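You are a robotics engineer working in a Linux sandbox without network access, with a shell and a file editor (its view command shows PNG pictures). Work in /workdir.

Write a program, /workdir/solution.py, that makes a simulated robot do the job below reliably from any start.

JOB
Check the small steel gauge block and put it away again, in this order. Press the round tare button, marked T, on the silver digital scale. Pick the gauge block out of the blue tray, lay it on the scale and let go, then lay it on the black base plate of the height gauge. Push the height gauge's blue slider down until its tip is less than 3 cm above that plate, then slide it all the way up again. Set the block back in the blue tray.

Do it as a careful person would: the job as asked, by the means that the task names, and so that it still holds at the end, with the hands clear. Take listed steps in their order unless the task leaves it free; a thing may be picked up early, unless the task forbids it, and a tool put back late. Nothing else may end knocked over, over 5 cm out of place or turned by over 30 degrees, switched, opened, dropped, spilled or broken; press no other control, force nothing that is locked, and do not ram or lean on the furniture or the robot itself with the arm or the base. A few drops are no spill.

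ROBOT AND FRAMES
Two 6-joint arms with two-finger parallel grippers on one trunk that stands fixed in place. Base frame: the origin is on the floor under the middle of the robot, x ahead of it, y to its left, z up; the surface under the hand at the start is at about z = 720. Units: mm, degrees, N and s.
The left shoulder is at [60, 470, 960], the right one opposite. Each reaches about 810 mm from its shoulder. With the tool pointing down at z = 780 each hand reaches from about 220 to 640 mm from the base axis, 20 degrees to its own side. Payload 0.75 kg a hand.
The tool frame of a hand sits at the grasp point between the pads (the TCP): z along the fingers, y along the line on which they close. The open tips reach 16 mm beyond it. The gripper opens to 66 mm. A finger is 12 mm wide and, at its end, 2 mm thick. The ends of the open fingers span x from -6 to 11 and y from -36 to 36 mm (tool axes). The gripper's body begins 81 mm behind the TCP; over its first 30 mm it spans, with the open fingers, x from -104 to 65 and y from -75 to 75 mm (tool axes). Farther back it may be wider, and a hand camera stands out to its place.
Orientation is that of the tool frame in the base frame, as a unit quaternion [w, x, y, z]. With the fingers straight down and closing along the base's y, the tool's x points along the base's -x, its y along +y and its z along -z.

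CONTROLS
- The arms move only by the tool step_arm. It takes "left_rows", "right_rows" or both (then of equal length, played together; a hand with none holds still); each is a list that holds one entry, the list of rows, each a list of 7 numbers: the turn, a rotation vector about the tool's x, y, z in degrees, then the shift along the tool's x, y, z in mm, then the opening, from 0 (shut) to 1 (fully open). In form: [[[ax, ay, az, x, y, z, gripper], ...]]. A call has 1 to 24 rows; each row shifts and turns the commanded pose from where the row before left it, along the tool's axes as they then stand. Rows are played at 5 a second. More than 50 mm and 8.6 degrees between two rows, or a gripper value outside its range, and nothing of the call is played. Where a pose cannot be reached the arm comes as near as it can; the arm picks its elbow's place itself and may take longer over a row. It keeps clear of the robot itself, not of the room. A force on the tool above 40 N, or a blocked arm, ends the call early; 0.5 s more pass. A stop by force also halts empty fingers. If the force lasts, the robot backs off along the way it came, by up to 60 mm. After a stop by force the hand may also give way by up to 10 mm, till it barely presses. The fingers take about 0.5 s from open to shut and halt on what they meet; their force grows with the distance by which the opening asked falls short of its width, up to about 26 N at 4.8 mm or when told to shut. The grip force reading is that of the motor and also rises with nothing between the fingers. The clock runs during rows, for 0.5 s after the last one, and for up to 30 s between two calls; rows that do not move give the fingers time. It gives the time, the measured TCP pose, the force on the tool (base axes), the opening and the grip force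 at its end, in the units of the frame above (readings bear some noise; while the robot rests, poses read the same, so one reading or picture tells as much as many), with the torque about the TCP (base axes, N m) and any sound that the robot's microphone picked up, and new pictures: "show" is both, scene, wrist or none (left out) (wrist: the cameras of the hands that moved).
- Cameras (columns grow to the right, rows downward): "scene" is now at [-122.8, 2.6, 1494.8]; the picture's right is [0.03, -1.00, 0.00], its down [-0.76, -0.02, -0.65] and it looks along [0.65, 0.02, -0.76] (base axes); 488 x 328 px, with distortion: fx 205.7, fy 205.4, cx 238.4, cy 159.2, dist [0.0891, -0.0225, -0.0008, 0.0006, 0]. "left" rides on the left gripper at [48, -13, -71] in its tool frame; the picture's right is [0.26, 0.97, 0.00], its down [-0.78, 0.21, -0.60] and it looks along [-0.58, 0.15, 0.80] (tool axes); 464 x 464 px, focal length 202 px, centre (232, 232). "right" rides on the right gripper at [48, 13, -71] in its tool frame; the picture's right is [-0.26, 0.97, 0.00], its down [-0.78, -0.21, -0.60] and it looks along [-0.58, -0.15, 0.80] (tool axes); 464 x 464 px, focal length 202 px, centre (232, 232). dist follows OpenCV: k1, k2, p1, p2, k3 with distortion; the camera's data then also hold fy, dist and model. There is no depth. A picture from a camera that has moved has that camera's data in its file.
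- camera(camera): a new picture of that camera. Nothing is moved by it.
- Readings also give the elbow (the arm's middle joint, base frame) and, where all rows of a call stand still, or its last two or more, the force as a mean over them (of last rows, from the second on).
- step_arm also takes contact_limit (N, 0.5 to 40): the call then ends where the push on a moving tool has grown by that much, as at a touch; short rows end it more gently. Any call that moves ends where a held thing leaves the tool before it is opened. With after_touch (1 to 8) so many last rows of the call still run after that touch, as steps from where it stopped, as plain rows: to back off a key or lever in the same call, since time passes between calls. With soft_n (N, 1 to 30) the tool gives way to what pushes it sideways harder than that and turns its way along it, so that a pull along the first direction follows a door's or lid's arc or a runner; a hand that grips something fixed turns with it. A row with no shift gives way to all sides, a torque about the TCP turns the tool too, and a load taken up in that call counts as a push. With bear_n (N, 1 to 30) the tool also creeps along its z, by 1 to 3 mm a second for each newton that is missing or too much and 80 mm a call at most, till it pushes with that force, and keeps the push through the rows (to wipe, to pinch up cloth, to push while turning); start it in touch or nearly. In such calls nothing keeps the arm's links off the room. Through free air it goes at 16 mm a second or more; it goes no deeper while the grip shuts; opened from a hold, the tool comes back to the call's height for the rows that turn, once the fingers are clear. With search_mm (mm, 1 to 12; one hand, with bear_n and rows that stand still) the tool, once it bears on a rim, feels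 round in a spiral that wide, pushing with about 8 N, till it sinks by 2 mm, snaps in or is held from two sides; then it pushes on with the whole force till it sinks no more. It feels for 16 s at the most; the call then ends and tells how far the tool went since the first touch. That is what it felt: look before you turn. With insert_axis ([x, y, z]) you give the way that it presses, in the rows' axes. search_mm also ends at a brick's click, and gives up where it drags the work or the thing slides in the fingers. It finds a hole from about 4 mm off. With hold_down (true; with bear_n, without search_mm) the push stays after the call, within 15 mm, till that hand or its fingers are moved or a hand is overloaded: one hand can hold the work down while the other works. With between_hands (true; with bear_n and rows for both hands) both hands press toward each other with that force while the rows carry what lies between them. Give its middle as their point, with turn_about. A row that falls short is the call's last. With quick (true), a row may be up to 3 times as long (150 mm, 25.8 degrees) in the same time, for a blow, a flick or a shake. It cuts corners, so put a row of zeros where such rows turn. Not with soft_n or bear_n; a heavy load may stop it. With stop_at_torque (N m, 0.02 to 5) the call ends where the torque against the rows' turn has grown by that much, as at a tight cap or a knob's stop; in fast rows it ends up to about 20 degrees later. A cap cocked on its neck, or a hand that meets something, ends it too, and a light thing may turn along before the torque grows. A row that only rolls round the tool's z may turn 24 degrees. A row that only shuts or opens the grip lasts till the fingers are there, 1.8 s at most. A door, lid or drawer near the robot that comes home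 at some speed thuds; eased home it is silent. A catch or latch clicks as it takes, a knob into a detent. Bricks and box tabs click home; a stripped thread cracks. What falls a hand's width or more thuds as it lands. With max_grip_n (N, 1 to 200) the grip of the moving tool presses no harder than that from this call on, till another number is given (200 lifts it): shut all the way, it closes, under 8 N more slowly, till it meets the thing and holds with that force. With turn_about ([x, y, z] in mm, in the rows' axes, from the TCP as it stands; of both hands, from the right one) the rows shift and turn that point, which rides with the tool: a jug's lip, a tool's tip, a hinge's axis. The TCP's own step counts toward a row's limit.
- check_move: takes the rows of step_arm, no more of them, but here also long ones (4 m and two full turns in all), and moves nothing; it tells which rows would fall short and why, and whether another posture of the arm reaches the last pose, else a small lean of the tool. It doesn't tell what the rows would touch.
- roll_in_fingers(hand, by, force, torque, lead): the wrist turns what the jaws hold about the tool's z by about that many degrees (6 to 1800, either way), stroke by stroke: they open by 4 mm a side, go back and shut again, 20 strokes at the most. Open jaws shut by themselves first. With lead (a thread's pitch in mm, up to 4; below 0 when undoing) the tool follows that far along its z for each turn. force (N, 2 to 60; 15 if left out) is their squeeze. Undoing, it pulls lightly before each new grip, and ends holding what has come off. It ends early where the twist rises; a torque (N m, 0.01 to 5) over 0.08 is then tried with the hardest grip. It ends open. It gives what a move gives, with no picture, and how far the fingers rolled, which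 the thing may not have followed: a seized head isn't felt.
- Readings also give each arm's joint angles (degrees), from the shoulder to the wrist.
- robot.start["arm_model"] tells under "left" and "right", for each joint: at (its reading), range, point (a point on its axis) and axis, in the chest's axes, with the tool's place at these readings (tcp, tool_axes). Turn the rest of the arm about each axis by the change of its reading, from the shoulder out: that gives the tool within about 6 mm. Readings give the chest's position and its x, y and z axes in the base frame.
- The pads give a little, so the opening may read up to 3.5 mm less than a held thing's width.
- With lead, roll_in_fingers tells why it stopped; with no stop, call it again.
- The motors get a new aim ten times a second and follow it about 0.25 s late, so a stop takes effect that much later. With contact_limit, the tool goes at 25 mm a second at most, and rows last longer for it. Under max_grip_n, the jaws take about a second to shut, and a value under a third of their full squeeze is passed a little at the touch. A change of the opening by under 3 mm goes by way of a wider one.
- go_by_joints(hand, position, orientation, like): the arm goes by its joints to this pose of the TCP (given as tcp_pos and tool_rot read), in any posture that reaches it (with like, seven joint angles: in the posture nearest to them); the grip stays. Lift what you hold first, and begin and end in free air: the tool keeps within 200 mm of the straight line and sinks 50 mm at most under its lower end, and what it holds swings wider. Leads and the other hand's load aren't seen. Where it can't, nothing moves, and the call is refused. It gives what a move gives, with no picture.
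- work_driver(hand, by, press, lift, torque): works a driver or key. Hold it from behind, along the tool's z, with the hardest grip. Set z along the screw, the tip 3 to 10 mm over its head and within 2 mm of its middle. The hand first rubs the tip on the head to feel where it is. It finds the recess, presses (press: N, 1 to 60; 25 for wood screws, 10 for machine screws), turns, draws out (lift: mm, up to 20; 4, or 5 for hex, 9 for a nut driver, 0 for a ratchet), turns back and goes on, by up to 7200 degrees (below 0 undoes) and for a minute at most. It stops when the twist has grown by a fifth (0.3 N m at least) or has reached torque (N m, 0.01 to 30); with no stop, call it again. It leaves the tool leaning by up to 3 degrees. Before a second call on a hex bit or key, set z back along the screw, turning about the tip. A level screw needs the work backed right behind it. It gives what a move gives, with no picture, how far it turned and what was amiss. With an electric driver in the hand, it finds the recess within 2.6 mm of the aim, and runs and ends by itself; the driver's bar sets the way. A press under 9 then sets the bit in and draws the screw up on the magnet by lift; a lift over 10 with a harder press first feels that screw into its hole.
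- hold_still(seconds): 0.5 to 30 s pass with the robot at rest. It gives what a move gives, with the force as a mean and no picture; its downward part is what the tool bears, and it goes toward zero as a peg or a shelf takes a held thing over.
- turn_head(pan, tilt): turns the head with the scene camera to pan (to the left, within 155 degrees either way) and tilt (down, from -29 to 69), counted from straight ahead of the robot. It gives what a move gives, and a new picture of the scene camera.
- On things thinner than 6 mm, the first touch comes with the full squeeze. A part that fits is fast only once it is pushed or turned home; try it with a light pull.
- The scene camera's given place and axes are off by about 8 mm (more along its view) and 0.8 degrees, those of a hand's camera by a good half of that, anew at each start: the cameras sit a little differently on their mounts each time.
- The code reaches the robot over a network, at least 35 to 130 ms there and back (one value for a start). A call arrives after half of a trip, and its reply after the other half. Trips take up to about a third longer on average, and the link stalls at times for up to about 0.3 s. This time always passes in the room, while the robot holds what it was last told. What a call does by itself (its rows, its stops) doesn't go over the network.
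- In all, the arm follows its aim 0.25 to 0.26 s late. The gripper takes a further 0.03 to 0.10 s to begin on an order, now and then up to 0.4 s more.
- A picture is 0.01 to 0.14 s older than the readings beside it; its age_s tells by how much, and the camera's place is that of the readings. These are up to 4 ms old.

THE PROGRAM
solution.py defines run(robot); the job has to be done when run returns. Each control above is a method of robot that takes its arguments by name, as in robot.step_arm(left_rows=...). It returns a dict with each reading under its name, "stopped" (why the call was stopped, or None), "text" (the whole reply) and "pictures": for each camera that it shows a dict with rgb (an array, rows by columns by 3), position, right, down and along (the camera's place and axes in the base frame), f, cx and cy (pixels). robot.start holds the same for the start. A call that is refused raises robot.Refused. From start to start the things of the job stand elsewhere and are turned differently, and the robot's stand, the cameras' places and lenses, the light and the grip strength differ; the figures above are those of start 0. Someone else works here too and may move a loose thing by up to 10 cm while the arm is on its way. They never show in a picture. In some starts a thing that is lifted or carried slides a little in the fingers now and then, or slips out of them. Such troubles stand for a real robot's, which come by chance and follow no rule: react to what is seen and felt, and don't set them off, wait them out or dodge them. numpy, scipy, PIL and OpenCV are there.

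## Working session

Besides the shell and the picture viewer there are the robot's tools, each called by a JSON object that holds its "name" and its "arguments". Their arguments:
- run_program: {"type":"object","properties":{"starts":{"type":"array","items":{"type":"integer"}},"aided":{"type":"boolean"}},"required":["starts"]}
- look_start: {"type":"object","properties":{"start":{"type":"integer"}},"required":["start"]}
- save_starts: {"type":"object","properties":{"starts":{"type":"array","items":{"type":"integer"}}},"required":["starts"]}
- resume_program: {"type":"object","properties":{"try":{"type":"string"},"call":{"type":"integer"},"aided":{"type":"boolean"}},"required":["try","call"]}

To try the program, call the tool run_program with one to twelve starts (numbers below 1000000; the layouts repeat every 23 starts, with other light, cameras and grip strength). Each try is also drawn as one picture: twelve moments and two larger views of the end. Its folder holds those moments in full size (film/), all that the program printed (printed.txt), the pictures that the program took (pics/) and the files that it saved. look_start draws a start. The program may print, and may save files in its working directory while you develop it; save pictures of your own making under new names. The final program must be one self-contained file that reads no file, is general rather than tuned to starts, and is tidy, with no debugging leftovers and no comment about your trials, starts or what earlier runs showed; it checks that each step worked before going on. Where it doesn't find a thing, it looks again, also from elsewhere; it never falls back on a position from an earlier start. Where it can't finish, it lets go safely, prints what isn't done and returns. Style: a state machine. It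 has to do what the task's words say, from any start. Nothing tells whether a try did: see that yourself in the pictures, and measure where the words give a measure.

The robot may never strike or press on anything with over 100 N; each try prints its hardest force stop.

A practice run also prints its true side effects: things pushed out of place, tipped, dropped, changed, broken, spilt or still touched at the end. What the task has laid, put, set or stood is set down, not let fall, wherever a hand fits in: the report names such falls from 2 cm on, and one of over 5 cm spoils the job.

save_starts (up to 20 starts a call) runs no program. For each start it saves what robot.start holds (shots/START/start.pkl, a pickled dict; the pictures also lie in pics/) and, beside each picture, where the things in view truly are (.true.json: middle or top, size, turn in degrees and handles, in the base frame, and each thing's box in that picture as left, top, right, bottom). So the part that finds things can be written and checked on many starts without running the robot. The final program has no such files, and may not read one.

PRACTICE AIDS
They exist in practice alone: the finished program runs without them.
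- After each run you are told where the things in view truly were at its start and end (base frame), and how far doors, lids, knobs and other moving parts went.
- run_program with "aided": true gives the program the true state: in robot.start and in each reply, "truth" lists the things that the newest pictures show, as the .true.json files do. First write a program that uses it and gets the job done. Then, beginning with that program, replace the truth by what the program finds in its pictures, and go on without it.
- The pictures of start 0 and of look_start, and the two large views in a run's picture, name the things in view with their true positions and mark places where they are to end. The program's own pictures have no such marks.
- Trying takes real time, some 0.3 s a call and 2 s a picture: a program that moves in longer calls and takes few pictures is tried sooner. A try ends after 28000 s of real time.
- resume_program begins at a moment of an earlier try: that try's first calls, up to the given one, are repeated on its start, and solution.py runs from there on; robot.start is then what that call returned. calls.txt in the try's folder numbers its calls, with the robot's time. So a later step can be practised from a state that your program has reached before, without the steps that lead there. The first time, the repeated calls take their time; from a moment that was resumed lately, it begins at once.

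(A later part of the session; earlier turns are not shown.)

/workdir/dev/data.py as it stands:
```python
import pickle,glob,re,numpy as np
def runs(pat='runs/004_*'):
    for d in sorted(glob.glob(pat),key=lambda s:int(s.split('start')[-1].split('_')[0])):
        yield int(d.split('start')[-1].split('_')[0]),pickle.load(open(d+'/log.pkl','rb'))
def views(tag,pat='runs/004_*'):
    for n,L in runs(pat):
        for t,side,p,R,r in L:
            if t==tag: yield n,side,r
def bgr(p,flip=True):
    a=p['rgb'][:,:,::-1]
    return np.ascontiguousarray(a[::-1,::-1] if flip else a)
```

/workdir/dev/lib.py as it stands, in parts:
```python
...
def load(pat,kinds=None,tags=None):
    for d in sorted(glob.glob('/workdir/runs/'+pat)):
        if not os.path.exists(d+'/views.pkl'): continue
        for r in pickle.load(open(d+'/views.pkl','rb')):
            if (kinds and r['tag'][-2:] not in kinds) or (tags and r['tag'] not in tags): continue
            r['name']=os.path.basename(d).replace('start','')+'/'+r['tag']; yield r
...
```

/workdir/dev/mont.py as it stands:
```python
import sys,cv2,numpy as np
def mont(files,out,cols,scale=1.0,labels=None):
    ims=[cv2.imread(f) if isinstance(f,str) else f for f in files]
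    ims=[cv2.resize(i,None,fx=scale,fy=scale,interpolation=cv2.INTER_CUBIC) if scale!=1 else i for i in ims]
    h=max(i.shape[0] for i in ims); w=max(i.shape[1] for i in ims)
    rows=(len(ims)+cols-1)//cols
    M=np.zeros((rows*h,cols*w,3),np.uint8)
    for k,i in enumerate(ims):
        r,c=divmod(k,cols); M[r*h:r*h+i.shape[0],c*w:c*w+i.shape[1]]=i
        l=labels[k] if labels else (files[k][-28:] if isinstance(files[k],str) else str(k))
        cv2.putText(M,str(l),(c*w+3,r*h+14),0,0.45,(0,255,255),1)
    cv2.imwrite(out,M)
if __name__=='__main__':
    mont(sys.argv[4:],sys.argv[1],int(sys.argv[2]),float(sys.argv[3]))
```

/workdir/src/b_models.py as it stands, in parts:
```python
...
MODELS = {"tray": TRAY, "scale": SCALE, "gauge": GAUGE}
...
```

```bash
cd /workdir/dev; cat > ov2.py <<'E'
from lib import *
D=pickle.load(open('/tmp/ov0.pkl','rb'))+pickle.load(open('/tmp/ov1.pkl','rb'))
def side(e): return (np.rint(np.arctan2(e['out'][:,1],e['out'][:,0])/(np.pi/2)).astype(int)%4)
def f0(c): return c['score']*c['like']
def bal(c,p=0.0,fl=0.05):
    e=MODELS[c['k']].edges[c['idx']]; g=side(e); n=np.bincount(g,minlength=4); s=np.bincount(g,c['found'],4)/np.maximum(n,1)
    w=np.minimum(n,10); 
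    return (np.exp((w*np.log(s+fl)).sum()/max(w.sum(),1))-fl)*len(e)/(len(e)+.04*len(MODELS[c['k']].edges))
def share(c): return len(c['idx'])/max(len(c['idx'])+len(c['blind']),1)
FS={'old':f0,'share':lambda c:f0(c)*share(c),'bal':lambda c:bal(c)*c['like'],'bal*sh':lambda c:bal(c)*c['like']*share(c),'bal*sh^.5':lambda c:bal(c)*c['like']*share(c)**.5,'bal*sh*l^.5':lambda c:bal(c)*c['like']**.5*share(c)}
names=sorted({c['name'] for c in D})
for k in MODELS:
    for fn,f in FS.items():
        G=[];B=[]
        for n in names:
            C=[c for c in D if c['k']==k and c['name']==n]
            G.append(max([f(c) for c in C if c['ok']],default=0)); B.append(max([f(c) for c in C if c['d']>45],default=0))
        G,B=np.array(G),np.array(B)
        print(k,fn,'good',np.sort(G)[:5].round(2),'bad',np.sort(B)[-4:].round(2),'margin',np.sort(G-B)[:4].round(2))
for n in names:
    C=[c for c in D if c['k']=='scale' and c['name']==n]; f=FS['bal*sh']
    print(n,[(c['rank'],round(c['d']),round(c['dy']),round(float(f(c)),2),round(float(c['like']),2)) for c in C if c['d']<45][:4])
E
python ov2.py
```

```text
tray old good [0.51 0.51 0.55 0.56 0.56] bad [0.38 0.38 0.4  0.43] margin [0.28 0.3  0.3  0.33]
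tray share good [0.36 0.37 0.51 0.51 0.55] bad [0.2  0.2  0.21 0.22] margin [0.27 0.27 0.38 0.38]
tray bal good [0.53 0.53 0.57 0.57 0.58] bad [0.22 0.23 0.23 0.23] margin [0.45 0.45 0.49 0.49]
tray bal*sh good [0.36 0.36 0.53 0.53 0.57] bad [0.11 0.11 0.12 0.12] margin [0.31 0.32 0.46 0.46]
tray bal*sh^.5 good [0.47 0.48 0.53 0.53 0.57] bad [0.16 0.16 0.16 0.16] margin [0.39 0.4  0.46 0.46]
tray bal*sh*l^.5 good [0.36 0.36 0.53 0.53 0.57] bad [0.11 0.12 0.13 0.14] margin [0.31 0.32 0.44 0.46]
scale old good [0. 0. 0. 0. 0.] bad [0.5  0.51 0.52 0.57] margin [-0.34 -0.34 -0.33 -0.31]
scale share good [0. 0. 0. 0. 0.] bad [0.45 0.45 0.48 0.5 ] margin [-0.33 -0.33 -0.33 -0.28]
scale bal good [0. 0. 0. 0. 0.] bad [0.44 0.45 0.45 0.45] margin [-0.31 -0.28 -0.28 -0.24]
scale bal*sh good [0. 0. 0. 0. 0.] bad [0.39 0.4  0.4  0.45] margin [-0.31 -0.28 -0.28 -0.24]
scale bal*sh^.5 good [0. 0. 0. 0. 0.] bad [0.39 0.4  0.4  0.45] margin [-0.31 -0.28 -0.28 -0.24]
scale bal*sh*l^.5 good [0. 0. 0. 0. 0.] bad [0.4  0.41 0.41 0.47] margin [-0.34 -0.34 -0.33 -0.27]
gauge old good [0.46 0.46 0.47 0.47 0.47] bad [0.34 0.35 0.35 0.36] margin [0.15 0.15 0.16 0.17]
gauge share good [0.46 0.46 0.47 0.47 0.47] bad [0.34 0.35 0.35 0.36] margin [0.15 0.15 0.16 0.17]
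gauge bal good [0.43 0.43 0.43 0.44 0.44] bad [0.34 0.34 0.34 0.35] margin [0.11 0.14 0.16 0.16]
gauge bal*sh good [0.43 0.43 0.43 0.44 0.44] bad [0.34 0.34 0.34 0.35] margin [0.11 0.14 0.16 0.16]
gauge bal*sh^.5 good [0.43 0.43 0.43 0.44 0.44] bad [0.34 0.34 0.34 0.35] margin [0.11 0.14 0.16 0.16]
gauge bal*sh*l^.5 good [0.43 0.43 0.43 0.44 0.44] bad [0.34 0.34 0.34 0.35] margin [0.11 0.14 0.15 0.16]
006_0/01ov [(0, 17, 0, 0.54, 1.0)]
006_10/01ov [(0, 5, 0, 0.66, 1.0), (1, 7, 180, 0.49, 1.0), (3, 11, -10, 0.32, 1.0), (10, 5, -180, 0.47, 0.97)]
006_5/01ov []
006_5/04ov []
006_5/05ov [(4, 6, -1, 0.47, 0.92)]
013_0/01ov [(0, 16, 0, 0.56, 1.0)]
013_14/01ov [(3, 17, 0, 0.45, 1.0)]
013_2/01ov [(0, 13, -1, 0.54, 1.0), (4, 28, 0, 0.33, 0.91), (5, 13, 180, 0.36, 0.91)]
013_20/01ov [(0, 12, 0, 0.54, 1.0)]
013_5/01ov []
013_5/04ov []
013_5/05ov [(4, 5, -1, 0.48, 0.92)]
013_7/01ov [(0, 5, 1, 0.48, 1.0), (1, 7, -179, 0.43, 1.0)]
4_1 [(0, 13, 0, 0.55, 1.0), (1, 13, 180, 0.45, 1.0), (11, 20, 0, 0.33, 0.92)]
4_10 [(0, 5, 0, 0.66, 1.0), (1, 8, 180, 0.49, 1.0), (3, 12, -5, 0.38, 1.0), (11, 5, -180, 0.49, 1.0)]
4_14 [(1, 17, 0, 0.44, 1.0)]
4_2 [(0, 13, 0, 0.54, 1.0), (4, 27, 0, 0.31, 0.88), (5, 13, -180, 0.36, 0.92)]
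4_20 [(0, 12, 0, 0.54, 1.0)]
4_3 [(0, 7, 0, 0.55, 1.0), (5, 7, -180, 0.39, 0.96)]
4_31 [(0, 15, -1, 0.57, 1.0), (1, 16, 180, 0.48, 1.0), (10, 43, 180, 0.31, 1.0)]
4_36 [(0, 16, -1, 0.59, 1.0), (8, 37, 0, 0.31, 0.94)]
4_39 [(0, 13, 0, 0.54, 0.99), (4, 11, 180, 0.39, 1.0)]
4_5 []
4_6 [(0, 12, 1, 0.5, 1.0), (1, 42, 0, 0.32, 0.84), (10, 8, -179, 0.41, 1.0)]
4_7 [(1, 5, 1, 0.48, 1.0), (2, 7, -179, 0.44, 1.0)]
```

```bash
cd /workdir; wc -l src/*.py dev/*.py; cat src/a_head.py src/b_models.py
```

```text
    93 src/a_head.py
   167 src/b_models.py
   227 src/d_vision.py
    53 src/e_camera.py
    80 src/f_arm.py
   170 src/g_hand.py
   129 src/h_bench.py
   170 src/i_plan.py
   350 src/j_job.py
    40 dev/ba1.py
    32 dev/ba2.py
    38 dev/base0.py
    14 dev/crop.py
    11 dev/data.py
    54 dev/dbg.py
    20 dev/e1.py
    42 dev/e2.py
    64 dev/e3.py
    57 dev/fing1.py
    11 dev/fing2.py
    12 dev/fing3.py
    11 dev/geo.py
    26 dev/lag1.py
    37 dev/lib.py
    14 dev/mont.py
    29 dev/ov1.py
    22 dev/ov2.py
    23 dev/plan1.py
    19 dev/plot.py
    52 dev/pm.py
    23 dev/rec.py
    14 dev/sc1.py
    13 dev/sc2.py
    20 dev/sum.py
    18 dev/summ.py
     8 dev/t1.py
     6 dev/t2.py
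     5 dev/t3.py
  2174 total
"""Tare the scale, weigh and gauge the steel block, and put it back in its tray.

Things are found by fitting wire models of them to the edges in the pictures.  The same fit
tells how the hand really lies to the bench, so the arms' soft joints are made up for at each
look.  Poses are chosen by reach and clearance, and a state machine runs and checks the steps.
"""
import collections
import contextlib
import enum
import functools
import itertools
import math

import cv2
import numpy as np
from scipy.spatial.transform import Rotation

BENCH = 720.0
EX, EY, EZ = np.eye(3)


# ---------------------------------------------------------------- geometry

def turn(vector):
    """Rotation matrix of a rotation vector in degrees."""
    return cv2.Rodrigues(np.radians(np.asarray(vector, float)))[0]


def turn_vector(rot):
    return Rotation.from_matrix(rot).as_rotvec(degrees=True)


def yawed(angle):
    return turn(angle * EZ)


def wrap(angle, period=360.0):
    return (angle + period / 2) % period - period / 2


def nearest_rotation(matrix):
    u, _, v = np.linalg.svd(matrix)
    return u @ v


def norm(vector):
    return float(np.linalg.norm(vector))


def span(reach, step):
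    return np.arange(-int(reach / step), int(reach / step) + 1) * float(step)


def stages(start, end, step):
    return np.linspace(start, end, 1 + math.ceil(abs(end - start) / step))[1:]


def grid(*axes):
    return np.array(list(itertools.product(*axes)), float)


def axes_of(picture):
    return np.array([picture["right"], picture["down"], picture["along"]], float).T


class Pose:
    """Place and turn of a tool."""

    def __init__(self, place, rot):
        self.place = np.array(place, float)
        self.rot = rot

    def to_world(self, local):
        return np.asarray(local) @ self.rot.T + self.place

    def to_local(self, points):
        return (np.asarray(points) - self.place) @ self.rot

    def shifted(self, vector):
        return Pose(self.place + vector, self.rot)

    def raised(self, height):
        return self.shifted(height * EZ)

    def backed(self, distance):
        return self.shifted(-distance * self.rot[:, 2])

    def line_to(self, other, step, degrees=7.0):
        """Evenly spaced poses on the straight way to another one."""
        shift, twist = other.place - self.place, turn_vector(other.rot @ self.rot.T)
        count = max(1, math.ceil(norm(shift) / step), math.ceil(norm(twist) / degrees))
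        return [Pose(self.place + shift * i / count, turn(twist * i / count) @ self.rot) for i in range(1, count + 1)]


# ---------------------------------------------------------------- models of the things

# What sets the inside of an outline off from its outside: weights of (light, blue, green).
ANY, BLUE, DARK, GREEN, PALE = range(5)
CONTRAST = [None, (0, 1, 0), (-0.6, 0, 0), (0, 0, 3), (0.1, -0.7, 0)]
EDGE = np.dtype([("at", "3f4"), ("along", "3f4"), ("out", "3f4"), ("face1", "3f4"), ("face2", "3f4"),
                 ("kind", "i4"), ("flat", "?"), ("slides", "?")])


def edge_points(at, along, out, face1, face2, kind, flat=False):
    edges = np.zeros(len(at), EDGE)
    for name, value in zip(EDGE.names, (at, along, out, face1, face2, kind, flat)):
        edges[name] = value
    return edges


def rounded(centre, u, v, half_u, half_v, radius, step):
    """Points and outward directions round a rectangle with rounded corners."""
    points, outs = [], []
    for a, b, half_a, half_b in ((u, v, half_u, half_v), (v, -u, half_v, half_u),
                                 (-u, -v, half_u, half_v), (-v, u, half_v, half_u)):
        count = round(2 * (half_b - radius) / step)
        for i in range(count):
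            points.append(a * half_a + b * (half_b - radius) * ((2 * i + 1) / count - 1))
            outs.append(a)
        count = round(math.pi / 2 * radius / step)
        for i in range(count):
            angle = (i + 0.5) / count * math.pi / 2
            outs.append(a * math.cos(angle) + b * math.sin(angle))
            points.append(a * (half_a - radius) + b * (half_b - radius) + radius * outs[-1])
    return np.add(centre, points), np.array(outs)


def mark(centre, u, v, half_u, half_v, radius, kind, step):
    """The outline of something printed on a face."""
    at, out = rounded(centre, u, v, half_u, half_v, radius, step)
    face = np.cross(u, v)
    return edge_points(at, np.cross(face, out), out, face, face, kind, True)


def rim(centre, half_x, half_y, radius, kind, step, up=1):
    """The level edge round the top (up 1) or the foot (up -1) of a body."""
    at, out = rounded(centre, EX, EY, half_x, half_y, radius, step)
    return edge_points(at, np.cross(EZ, out), out + up * EZ, out, up * EZ, kind)


def cuboid(centre, half, kind, step):
    parts = [rim(np.add(centre, up * half[2] * EZ), half[0], half[1], 0, kind, step, up) for up in (1, -1)]
    count = round(2 * half[2] / step)
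    for sx, sy in itertools.product((1, -1), repeat=2):
        at = [np.add(centre, np.multiply(half, (sx, sy, (2 * i + 1) / count - 1))) for i in range(count)]
        if at:
            parts.append(edge_points(at, EZ, sx * EX + sy * EY, sx * EX, sy * EY, kind))
    return np.concatenate(parts)


def sliding(edges):
    edges["slides"] = True
    return edges


class Model:
    """Edges, solid boxes (centre, half size, slides) and plain faces (points, surface) of a thing."""

    def __init__(self, edges, boxes, faces=(), symmetry=360, error=0.0):
        self.edges = np.concatenate(edges)
        self.boxes = boxes
        self.faces = faces
        self.symmetry = symmetry
        self.error = error


class Thing:
    """A model standing level at a place; travel is how far its sliding part is down."""

    def __init__(self, model, x, y, yaw, z=BENCH, travel=0.0):
        self.model = model
        self.place = np.array([x, y, z], float)
        self.yaw = yaw
        self.travel = travel
        self.score = 0.0
        self.seen = 0.0

    def moved(self, dx=0.0, dy=0.0, dyaw=0.0, dtravel=0.0):
        return Thing(self.model, self.place[0] + dx, self.place[1] + dy, self.yaw + dyaw,
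                     self.place[2], self.travel + dtravel)

    def to_world(self, local):
        return np.asarray(local) @ yawed(self.yaw).T + self.place

    def to_local(self, points):
        return (points - self.place) @ yawed(self.yaw)

    def edge_places(self):
        edges = self.model.edges
        return edges["at"] - np.outer(edges["slides"], self.travel * EZ)

    def boxes(self):
        for centre, half, slides in self.model.boxes:
            yield np.subtract(centre, slides * self.travel * EZ), np.array(half, float)

    def distance(self, points):
        """Distance of each point from the solid parts, below 0 inside."""
        local = self.to_local(points)
        nearest = np.full(local.shape[:-1], np.inf)
        for centre, half in self.boxes():
            gap = np.abs(local - centre) - half
            outside = np.linalg.norm(np.maximum(gap, 0), axis=-1)
            nearest = np.minimum(nearest, outside + np.minimum(gap.max(-1), 0))
        return nearest

    def hides(self, points, eye):
        """Which points have a solid part between them and the eye."""
        start = self.to_local(points)
        way = self.to_local(eye) - start
        way[np.abs(way) < 1e-6] = 1e-6
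        hidden = np.zeros(len(points), bool)
        for centre, half in self.boxes():
            half = np.maximum(half - 1.5, 0.3)
            low, high = (centre - half - start) / way, (centre + half - start) / way
            enter, leave = np.minimum(low, high).max(1), np.maximum(low, high).min(1)
            hidden |= (enter < leave) & (enter < 1) & (enter * np.linalg.norm(way, axis=1) > 4)
        return hidden



TRAY_FLOOR, TRAY_RIM, PAN_TOP, PLATE_TOP = 4.0, 35.0, 18.0, 40.0
BUTTON = np.array([-86.0, -55.3, 21.0])
TAB = np.array([61.5, -49.0, 189.5])
STROKE, TIP_HEIGHT = 90.0, 90.0

TRAY = Model(
    [rim((0, 0, TRAY_RIM), 72.5, 57, 8.5, BLUE, 7), rim((0, 0, 1), 70.8, 55.2, 7.5, BLUE, 9, -1)],
    [((s * 71, 0, 17.5), (1.5, 57.5, 17.5), 0) for s in (1, -1)]
    + [((0, s * 56, 17.5), (72.5, 1.5, 17.5), 0) for s in (1, -1)] + [((0, 0, 2), (72, 57, 2), 0)],
    [(grid((-50, 0, 50), (-38, 38), [25]), "blue plastic")], 180)
SCALE = Model(
    [rim((0, 0, 17.5), 110, 84.8, 20.3, ANY, 11), mark((-86.2, 0, PAN_TOP), EX, EY, 12.1, 30.5, 0, ANY, 6.2),
     mark(BUTTON - 2 * EZ, EX, EY, 9, 9, 9, DARK, 3.5)],
    [((0, 0, 9), (110, 85, 9), 0)],
    [(grid((-48, -10, 30, 70), (-55, 0, 55), [PAN_TOP]), "steel")])
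GAUGE = Model(
    [cuboid((0, 0, 20), (90, 85.3, 20), ANY, 13.1), rim((68, 0, 52), 20, 30, 0, DARK, 8),
     rim((68, 0, PLATE_TOP), 20, 30, 0, DARK, 8, -1), cuboid((67.3, 0, 162), (5.2, 12, 108), ANY, 13)[-68:],
     cuboid((67, 0, 274.5), (9.2, 15.4, 1.8), DARK, 8), sliding(cuboid((62.7, 0, 190.5), (19.6, 33.2, 28), BLUE, 7)),
     sliding(mark((43.1, 0, 196.5), EZ, EY, 10.7, 27.9, 0, PALE, 5)), sliding(cuboid(TAB, (13.3, 14.3, 5.2), ANY, 6))],
    [((0, 0, 20), (90, 85, 20), 0), ((68, 0, 46), (20, 30, 6), 0), ((67.3, 0, 160), (5.2, 12, 116), 0),
     ((62.7, 0, 190.5), (19.6, 33.2, 28), 1), ((22, 0, 168), (22, 5, 5), 1), ((8, 0, 148), (4, 4, 18), 1),
     (TAB, (13.3, 14.3, 5.2), 1)],
    [(grid((-60, -25, 10), (-55, 0, 55), [PLATE_TOP]), "stone")], error=1.0)


def block_model(half):
    centre = half[2] * EZ
    model = Model([cuboid(centre, half, ANY, 2.5)], [(centre, half, 0)], symmetry=180)
    model.half = np.array(half)
    return model


BLOCK = block_model((17.5, 10, 4.5))
BLOCK_LIES = [BLOCK, block_model((17.5, 4.5, 10)), block_model((10, 4.5, 17.5))]
MODELS = {"tray": TRAY, "scale": SCALE, "gauge": GAUGE}
# Where a block can lie on each thing: middle and half size of the whole top, and of the part meant for it.
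TOPS = {"tray": ((0, 0, TRAY_FLOOR), (69, 54)), "scale": ((0, 0, PAN_TOP), (110, 85)),
        "gauge": ((0, 0, PLATE_TOP), (90, 85))}
BEDS = {"tray": TOPS["tray"], "scale": ((18, 0, PAN_TOP), (70, 73)), "gauge": ((-27, 0, PLATE_TOP), (60, 75))}
```

```bash
cd /workdir; cat src/d_vision.py src/e_camera.py
```

```text
# ---------------------------------------------------------------- vision

BINS = 16
DIRECTIONS = [(math.cos(2 * math.pi * i / BINS), math.sin(2 * math.pi * i / BINS)) for i in range(BINS)]


def stroke(cos, sin, half):
    """A line kernel."""
    way = np.rint([half * cos, half * sin]).astype(int)
    return cv2.line(np.zeros((2 * half + 1,) * 2, np.uint8), tuple(half - way), tuple(half + way), 1)


def strength(across, along, kind):
    """How much of an edge of that kind the steps in (light, blue, green) make, from 0 to 1."""
    if kind == ANY:
        across, along = (np.sqrt(a[0] ** 2 + 1.7 * a[1] ** 2 + 4 * a[2] ** 2) for a in (across, along))
    else:
        across, along = (sum(w * c for w, c in zip(CONTRAST[kind], a) if w) for a in (across, along))
    step = np.maximum(across - 0.8 * np.abs(along) - 0.008, 0)
    return step / (step + 0.035)


def ramp(value, zero, one):
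    return np.clip((value - zero) / (one - zero), 0, 1)


class View:
    """A picture with its camera; level holds the turns about x and y and the rise that set it right."""

    def __init__(self, picture, rot, eye, pivot, blind=None):
        rgb = np.asarray(picture["rgb"])
        self.f = float(picture["f"])
        self.centre = np.array([picture["cx"] - 0.5, picture["cy"] - 0.5])
        if "dist" in picture:
            lens = np.array([[self.f, 0, self.centre[0]], [0, picture.get("fy", self.f), self.centre[1]], [0, 0, 1]])
            ideal = lens.copy()
            ideal[1, 1] = self.f
            rgb = cv2.undistort(rgb, lens, np.asarray(picture["dist"], float), None, ideal)
        self.rgb = rgb
        self.height, self.width = rgb.shape[:2]
        red, green, blue = cv2.split(np.log(cv2.GaussianBlur(rgb.astype(np.float32), (0, 0), 0.7) + 12))
        chroma = [cv2.GaussianBlur(c, (0, 0), 0.7) for c in (blue - red, green - (red + blue) / 2)]
        self.channels = [(red + green + blue) / 3] + chroma
        self.gx = np.array([cv2.Sobel(c, cv2.CV_32F, 1, 0, scale=1 / 8) for c in self.channels])
        self.gy = np.array([cv2.Sobel(c, cv2.CV_32F, 0, 1, scale=1 / 8) for c in self.channels])
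        self.clear = np.zeros((self.height, self.width), bool)
        self.clear[3:-3, 3:-3] = True
        if blind is not None:
            self.clear &= ~blind
        self.rot, self.eye, self.pivot = rot, eye, pivot
        self.level = np.zeros(3)
        self.strengths, self.maps = None, {}

    def camera(self, level=None):
        level = self.level if level is None else level
        tip = turn([level[0], level[1], 0])
        return tip @ self.rot, self.pivot + tip @ (self.eye - self.pivot) + level[2] * EZ

    def pixels(self, points, level=None):
        rot, eye = self.camera(level)
        local = (points - eye) @ rot
        return self.f * local[..., :2] / np.maximum(local[..., 2:], 1) + self.centre

    def sample(self, image, pixels):
        col, row = np.rint(np.clip(pixels, 0, [self.width - 1, self.height - 1])).astype(int).T
        return image[row, col].T

    def shows(self, pixels):
        return self.sample(self.clear, pixels)

    def sight(self, thing, shifts, level=None, keep=slice(None)):
        """For each shift of the thing and each edge point: pixel, outward normal, kind, facing."""
        rot, eye = self.camera(level)
        edges = thing.model.edges[keep]
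        into = (yawed(thing.yaw).T @ rot).astype(np.float32)
        at = (thing.edge_places()[keep] @ into + (thing.place - eye) @ rot).astype(np.float32)
        shifts = (shifts @ rot).astype(np.float32)

        def dot(vectors):
            return shifts @ vectors.T + (at * vectors).sum(1)

        along = edges["along"] @ into
        x, y, z = (shifts[:, None, i] + at[:, i] for i in range(3))
        side = np.sign(dot(np.cross(edges["out"] @ into, along)))
        normal_x = side * (along[:, 1] * z - along[:, 2] * y)
        normal_y = side * (along[:, 2] * x - along[:, 0] * z)
        front1, front2 = dot(edges["face1"] @ into) < 0, dot(edges["face2"] @ into) < 0
        kind = np.where(edges["flat"] | (front1 != front2), edges["kind"], ANY)
        zoom = self.f / np.maximum(z, 1)
        centre = self.centre.astype(np.float32)
        return x * zoom + centre[0], y * zoom + centre[1], normal_x, normal_y, kind, (front1 | front2) & (z > 15)

    def strength_maps(self, slack):
        """Edge strength by kind and direction, as found within slack pixels; -1 where blind."""
        if self.strengths is None:
            self.strengths = np.empty((len(CONTRAST), BINS, self.height, self.width), np.float32)
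            for i, (cos, sin) in enumerate(DIRECTIONS):
                across, along = -(cos * self.gx + sin * self.gy), cos * self.gy - sin * self.gx
                smear = stroke(-sin, cos, 2)
                for kind in range(len(CONTRAST)):
                    found = strength(across, along, kind) * self.clear
                    self.strengths[kind, i] = cv2.filter2D(found, -1, smear / smear.sum())
        if slack not in self.maps:
            self.maps[slack] = np.array([[np.where(self.clear, cv2.dilate(found, stroke(*way, slack)), -1)
                                          for found, way in zip(kind, DIRECTIONS)] for kind in self.strengths])
        return self.maps[slack]

    def surfaces(self):
        """How much each pixel looks like each kind of surface, with the room taken as grey."""
        light, blue, green = (c - np.median(c[self.clear]) for c in self.channels)
        plain = ramp(np.hypot(self.gx[0], self.gy[0]), 0.09, 0.04) * ramp(np.abs(blue), 0.28, 0.16)
        return {"blue plastic": ramp(blue, 0.16, 0.28) * ramp(green, -0.045, -0.025),
                "steel": plain * ramp(light, -0.3, 0.1), "stone": plain * ramp(light, 0.7, 0.35)}

    def likeness(self, thing, shifts=np.zeros((1, 3))):
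        """How far the thing's plain faces look as they should, at each shift."""
        result = np.ones(len(shifts))
        for points, surface in thing.model.faces:
            pixels = self.pixels(thing.to_world(points) + shifts[:, None])
            shown = self.shows(pixels)
            result *= (self.sample(self.surfaces[surface], pixels) * shown).sum(1) / np.maximum(shown.sum(1), 3)
        return result

    def rate(self, thing, shifts, level, slack):
        """Mean edge strength of the thing at each shift, lowered where little of it is in sight."""
        keep = slice(None, None, 1 + len(thing.model.edges) // 130)
        col, row, normal_x, normal_y, kind, facing = self.sight(thing, shifts, level, keep)
        direction = np.rint(np.arctan2(normal_y, normal_x) * (BINS / 2 / math.pi)).astype(np.int32) % BINS
        col = np.clip(col + 0.5, 0, self.width - 1).astype(np.int32)
        row = np.clip(row + 0.5, 0, self.height - 1).astype(np.int32)
        found = self.strength_maps(slack).ravel()[((kind * BINS + direction) * self.height + row) * self.width + col]
        facing &= found >= 0
        return (found * facing).sum(1) / (facing.sum(1) + 0.08 * facing.shape[1])

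    def search(self, guess, shifts, turns, levels, slack, count, by_surface=False):
        """The likeliest few (thing, level) among these shifts and turns of a guess and these levels."""
        tries = list(itertools.product(turns, levels))
        rates = np.array([self.rate(guess.moved(dyaw=angle), shifts, level, slack) for angle, level in tries])
        if by_surface:
            rates *= np.array([self.likeness(guess.moved(dyaw=angle), shifts) for angle, _ in tries])
        apart = 0.1 * np.ptp(guess.model.edges["at"][:, :2], axis=0).max()
        found = []
        while len(found) < count and rates.max() > 0:
            i, j = np.unravel_index(rates.argmax(), rates.shape)
            angle, level = tries[i]
            found.append((guess.moved(shifts[j, 0], shifts[j, 1], angle), level))
            alike = [abs(wrap(a - angle, guess.model.symmetry)) < 15 and norm(lv - level) < 0.1 for a, lv in tries]
            rates[np.ix_(alike, np.linalg.norm(shifts - shifts[j], axis=1) < apart)] = 0
        return found

    def edges_near(self, pixels, normals, grain, kinds, reach):
        """For each point the strongest edge within reach grains along its normal, and its strength."""
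        steps = span(reach + 1, 0.5)
        tangents = normals[:, ::-1] * [-1, 1]
        line = pixels[:, None] + steps[None, :, None] * (grain * normals)[:, None]
        lines = [(line + aside * tangents[:, None]).astype(np.float32) for aside in (-1.5, 0, 1.5)]
        gx, gy = (np.array([sum(cv2.remap(c, at, None, cv2.INTER_LINEAR) for at in lines) / 3 for c in slope])
                  for slope in (self.gx, self.gy))
        across, along = -(normals[:, :1] * gx + normals[:, 1:] * gy), normals[:, :1] * gy - normals[:, 1:] * gx
        found = self.shows(line).astype(float)
        for kind in set(kinds):
            found[kinds == kind] *= strength(across[:, kinds == kind], along[:, kinds == kind], kind)
        left, mid, right = found[:, :-2], found[:, 1:-1], found[:, 2:]
        peak = mid * (mid >= left) * (mid >= right)
        best = (np.arange(len(pixels)), (peak * np.exp(-0.5 * (steps[1:-1] / reach) ** 2)).argmax(1))
        finer = 0.25 * (right - left)[best] / np.maximum((2 * mid - left - right)[best], 1e-6)
        return pixels + (steps[1:-1][best[1]] + np.clip(finer, -0.25, 0.25))[:, None] * grain * normals, peak[best]

    def matches(self, thing, level, others, reach):
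        """The thing's edge points in sight: index, normal per grain, matching pixel, strength.

        A grain is a pixel, or close by as many pixels as the model's own error makes.
        """
        col, row, normal_x, normal_y, kind, facing = (a[0] for a in self.sight(thing, np.zeros((1, 3)), level))
        pixels, normals = np.stack([col, row], 1), np.stack([normal_x, normal_y], 1)
        points, eye = thing.to_world(thing.edge_places()), self.camera(level)[1]
        index = np.flatnonzero(facing & self.shows(pixels))
        for other in [thing] + others:
            index = index[~other.hides(points[index], eye)]
        normals = normals[index] / np.maximum(np.linalg.norm(normals[index], axis=1, keepdims=True), 1e-9)
        if not len(index):
            return index, normals, normals, np.zeros(0)
        grain = np.maximum(thing.model.error * self.f / np.linalg.norm(points[index] - eye, axis=1, keepdims=True), 1)
        return (index, normals / grain) + self.edges_near(pixels[index], normals, grain, kind[index], reach)

    def fit(self, guesses, spreads, level, level_spread, reaches, others=()):
        """Fit things (x, y, yaw, travel) and the level together; returns both, with scores."""
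        spread = np.concatenate([level_spread, *spreads]) + 1e-3
        change = np.r_[level - self.level, np.zeros(4 * len(guesses))]

        def moved(change):
            return [g.moved(*change[3 + 4 * i:7 + 4 * i]) for i, g in enumerate(guesses)], self.level + change[:3]

        def match_all(reach):
            things, level = moved(change)
            return [self.matches(t, level, [o for o in things if o is not t] + list(others), reach) for t in things]

        for reach in reaches:
            found = match_all(reach)

            def misses(change):
                things, level = moved(change)
                return np.concatenate([((self.pixels(t.to_world(t.edge_places()[index]), level) - to) * normals).sum(1)
                                       for t, (index, normals, to, _) in zip(things, found)])

            miss = misses(change)
            slopes = np.array([(misses(change + 0.01 * e) - miss) / 0.01 for e in np.eye(len(change))]).T
            step = robust_step(miss, slopes, np.concatenate([f[3] for f in found]), reach, change, spread)
            change = change + step
        things, level = moved(change)
        for thing, (index, _, _, found) in zip(things, match_all(1.0)):
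            thing.seen = len(index) / len(thing.model.edges)
            thing.score = found.sum() / (len(index) + 0.04 * len(thing.model.edges))
        return things, level


def robust_step(miss, slopes, trust, reach, change, spread):
    """A least-squares step that discounts stray edges and is held back by the prior spreads."""
    step = np.zeros(len(change))
    for width in (0.8, 0.5, 0.35, 0.35):
        weight = 0.5 * trust / (1 + ((miss + slopes @ step) / (width * reach + 0.2)) ** 2) ** 2 / max(1, reach / 3)
        normal = slopes.T @ (slopes * weight[:, None]) + np.diag(spread ** -2.0)
        step = -np.linalg.solve(normal, slopes.T @ (weight * miss) + change / spread ** 2)
    return step



# ---------------------------------------------------------------- the hand cameras

def finger_outline(width, eye):
    """The outline of both fingers as a hand camera sees it, in the tool frame."""
    parts = []
    for side in (1, -1):
        corners = np.array([(-16.1, 4.2, -30), (-0.5, 0, 16), (10, 0, 16), (15.5, 15.7, -15)])
        corners = (corners + (width / 2 + 0.15) * EY) * (1, side, 1)
        for start, end, count in zip(corners, corners[1:], (16, 5, 12)):
            at = start + np.outer((np.arange(count) + 0.5) / count, end - start)
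            parts.append(edge_points(at, (end - start) / norm(end - start), at - corners.mean(0),
                                     eye - at, eye - at, DARK, True))
    return Model(parts, [])


class Mount:
    """Where a camera sits on its hand, in the tool frame."""

    FINGER_HULLS = ([(-1, -1, 17), (11, -1, 17), (11, 3, 17), (-26, 4, -55), (-26, 30, -55), (19, 22, -28), (19, 3, -28)],
                    [(19, 3, -24), (19, 28, -24), (26, 3, -42), (26, 32, -42), (-26, 4, -55), (-26, 32, -55),
                     (-26, 4, -80), (-26, 32, -80), (22, 4, -78), (22, 32, -78)])

    def __init__(self, picture, pose):
        self.rot = nearest_rotation(pose.rot.T @ axes_of(picture))
        self.eye = pose.to_local(picture["position"])
        self.given = self.rot, self.eye, self.eye
        self.score = 0.0

    def measure(self, picture, width):
        """Take the camera's turn and place from the open fingers, if this picture shows them best."""
        view = View(picture, *self.given)
        guess = Thing(finger_outline(width, view.eye), 0, 0, 0, 0)
        shifts = grid(span(12, 1.5), span(12, 1.5), [0])
        tries = view.search(guess, shifts, [0], grid([0], [0], span(12, 3)), 3, 8)
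        fits = [view.fit([g], [(6, 6, 0.4, 0)], level, (0.4, 0.4, 6), (5, 3, 2, 1.5, 1.5)) for g, level in tries]
        (fingers,), level = max(fits, key=lambda fit: fit[0][0].score, default=([guess], None))
        if fingers.score > max(self.score, 0.4):
            rot, eye = view.camera(level)
            self.rot, self.eye, self.score = yawed(-fingers.yaw) @ rot, fingers.to_local(eye), fingers.score

    def blind(self, picture, width, laden):
        """The pixels that the fingers and their load cover."""
        hulls = [(np.array(hull) + width / 2 * EY) * (1, side, 1) for hull in self.FINGER_HULLS for side in (1, -1)]
        if laden:
            hulls.append(PAD + grid((-22, 22), (-width / 2 - 2, width / 2 + 2), (-14, 14)))
        mask = np.zeros(np.shape(picture["rgb"])[:2], np.uint8)
        for hull in hulls:
            local = (hull - self.eye) @ self.rot
            pixels = picture["f"] * local[:, :2] / np.maximum(local[:, 2:], 2) + (picture["cx"], picture["cy"])
            cv2.fillConvexPoly(mask, cv2.convexHull(pixels.astype(np.int32)), 1)
        return cv2.dilate(mask, np.ones((5, 5))) > 0
```

```bash
cd /workdir; cat src/h_bench.py
```

```text
# ---------------------------------------------------------------- what is known of the bench

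FINE = (9, 6, 4, 3, 2, 1.5)
SURE = 0.42


def plane(reach, step):
    return grid(span(reach, step), span(reach, step), [0])


def best_fit(view, tries, spread, level_spread, reaches, others=()):
    """The best (thing, level) that these tries lead to, or (None, None)."""
    fits = [view.fit([guess], [spread], level, level_spread, reaches, others) for guess, level in tries]
    return max(((things[0], level) for things, level in fits), key=lambda fit: fit[0].score, default=(None, None))


def head_view(picture):
    """The view of the head camera, blind where the robot's own platform is."""
    eye = np.array(picture["position"], float)
    view = View(picture, axes_of(picture), eye, eye)
    corners = view.pixels(grid((-100, 182), (-620, 620), [835]))
    view.clear &= cv2.fillConvexPoly(np.zeros(view.clear.shape, np.uint8), cv2.convexHull(corners.astype(np.int32)), 1) == 0
    return view


class Bench:
    """The things as last seen, and the block with the name of what it lies on."""

    def __init__(self):
        self.things = {}
        self.block, self.support = None, "tray"

    def all(self, but=None):
        return [thing for name, thing in self.things.items() if name != but]

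    def update(self, name, thing):
        if name == self.support and self.block:
            old = self.things[name]
            x, y, z = thing.to_world(old.to_local(self.block.place))
            self.block = Thing(self.block.model, x, y, self.block.yaw + thing.yaw - old.yaw, z)
        self.things[name] = thing

    def overview(self, view, name):
        """Search the whole bench for a thing; returns it, or None."""
        model = MODELS[name]
        shifts = grid(np.arange(170, 900, 14), span(800, 14), [0])
        guess = Thing(model, 0, 0, 0, travel=self.things[name].travel if name in self.things else 0)
        tries = view.search(guess, shifts, np.arange(0, model.symmetry, 10), [view.level], 2, 12, by_surface=True)
        found = [view.fit([g], [(20, 20, 10, 0)], level, (0.5, 0.5, 8), (4, 3, 2, 1.5, 1))[0][0] for g, level in tries]
        for thing in found:
            thing.score *= view.likeness(thing)[0]
        return max((thing for thing in found if thing.score > 0.36), key=lambda thing: thing.score, default=None)

    def survey(self, view, name):
        """Find a thing near where it was, and the view's level with it; tells whether it was found."""
        guess, others = self.things[name], self.all(but=name)
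        tilts = view.level + grid(span(3, 3), span(3, 3), [0])
        for shifts, turns in ((plane(42, 6), span(4, 4)), (plane(140, 7), span(30, 6))):
            tries = view.search(guess, shifts, turns, tilts, 4, 5) + [(guess, view.level)]
            best, level = best_fit(view, tries, (30, 30, 8, 0), (4, 4, 12), FINE, others)
            if best.score > SURE + 0.06:
                break
        if best.score < SURE or best.seen < 0.15:
            return False
        found = {name: best}
        for other in [key for key in self.things if key != name]:
            tries = view.search(self.things[other], plane(54, 6), span(4, 4), [level], 4, 3)
            thing, _ = best_fit(view, tries, (20, 20, 5, 0), (3, 3, 6), FINE, list(found.values()))
            if thing and thing.score > SURE and thing.seen > 0.25:
                found[other] = thing
        things, view.level = view.fit(list(found.values()), [(15, 15, 3, 0)] * len(found), level, (4, 4, 12), FINE[1:])
        if things[0].score < best.score - 0.1:
            found, things, view.level = {name: best}, [best], level
        for key, thing in zip(found, things):
            self.update(key, thing)
        return True

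    def track(self, view, thing):
        """The thing found again from close by, which also sets the view's level; None if it is gone."""
        tries = view.search(thing, plane(14, 2), span(6, 3), [view.level], 3, 3) + [(thing, view.level)]
        others = [other for other in self.all() if other is not thing]
        found, level = best_fit(view, tries, (10, 10, 4, 0), (0.7, 0.7, 4), FINE[2:], others)
        if found.score < SURE:
            return None
        view.level = level
        return found

    def measure_slider(self, view):
        """How far the slider is down, from the view of the gauge; None if it doesn't show."""
        gauge = self.things["gauge"]
        guesses = [gauge.moved(dtravel=travel - gauge.travel) for travel in np.arange(-3, STROKE + 4, 3)]
        guesses.sort(key=lambda guess: -view.rate(guess, plane(8, 2), view.level, 3).max())
        tilts = view.level + grid(span(4, 2), span(4, 2), [0])
        tries = [(guess, view.level) for guess in guesses[:3]]
        tries += [t for guess in guesses[:2] for t in view.search(guess, plane(12, 3), span(3, 3), tilts, 3, 2)]
        found, level = best_fit(view, tries, (10, 10, 4, 6), (3, 3, 6), FINE[1:])
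        if found.score < SURE:
            return None
        view.level = level
        self.update("gauge", found)
        return found.travel

    def spot_block(self, view, support, centre, reach, model=BLOCK):
        """The block that best fits the view on that support, within reach of a place."""
        shifts = plane(reach, 3)
        height = BENCH + (TOPS[support][0][2] if support else 0)
        guess = Thing(model, centre[0], centre[1], 0, height)
        shifts = shifts[self.lies_on(support, guess.place + shifts)]
        if not len(shifts):
            return None
        tries = view.search(guess, shifts, np.arange(0, 180, 10), [view.level], 2, 6)
        return best_fit(view, tries, (5, 5, 8, 0), (0, 0, 2), (3, 2, 1.5, 1.5), self.all())[0]

    def find_block(self, view, supports, centre, reach, models):
        """Look for the block on these supports (None is the bench); tells whether it was found."""
        found = [(self.spot_block(view, support, centre, reach, model), support)
                 for support in supports for model in models]
        found = [(block, support) for block, support in found if block and block.score > SURE + 0.05]
        if found:
            self.block, self.support = max(found, key=lambda pair: pair[0].score)
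        return bool(found)

    def lies_on(self, support, places, areas=TOPS):
        if support is None:
            return ~np.any([self.lies_on(name, places) for name in self.things], axis=0)
        centre, half = areas[support]
        return (np.abs(self.things[support].to_local(places) - centre)[..., :2] < half).all(-1)
```

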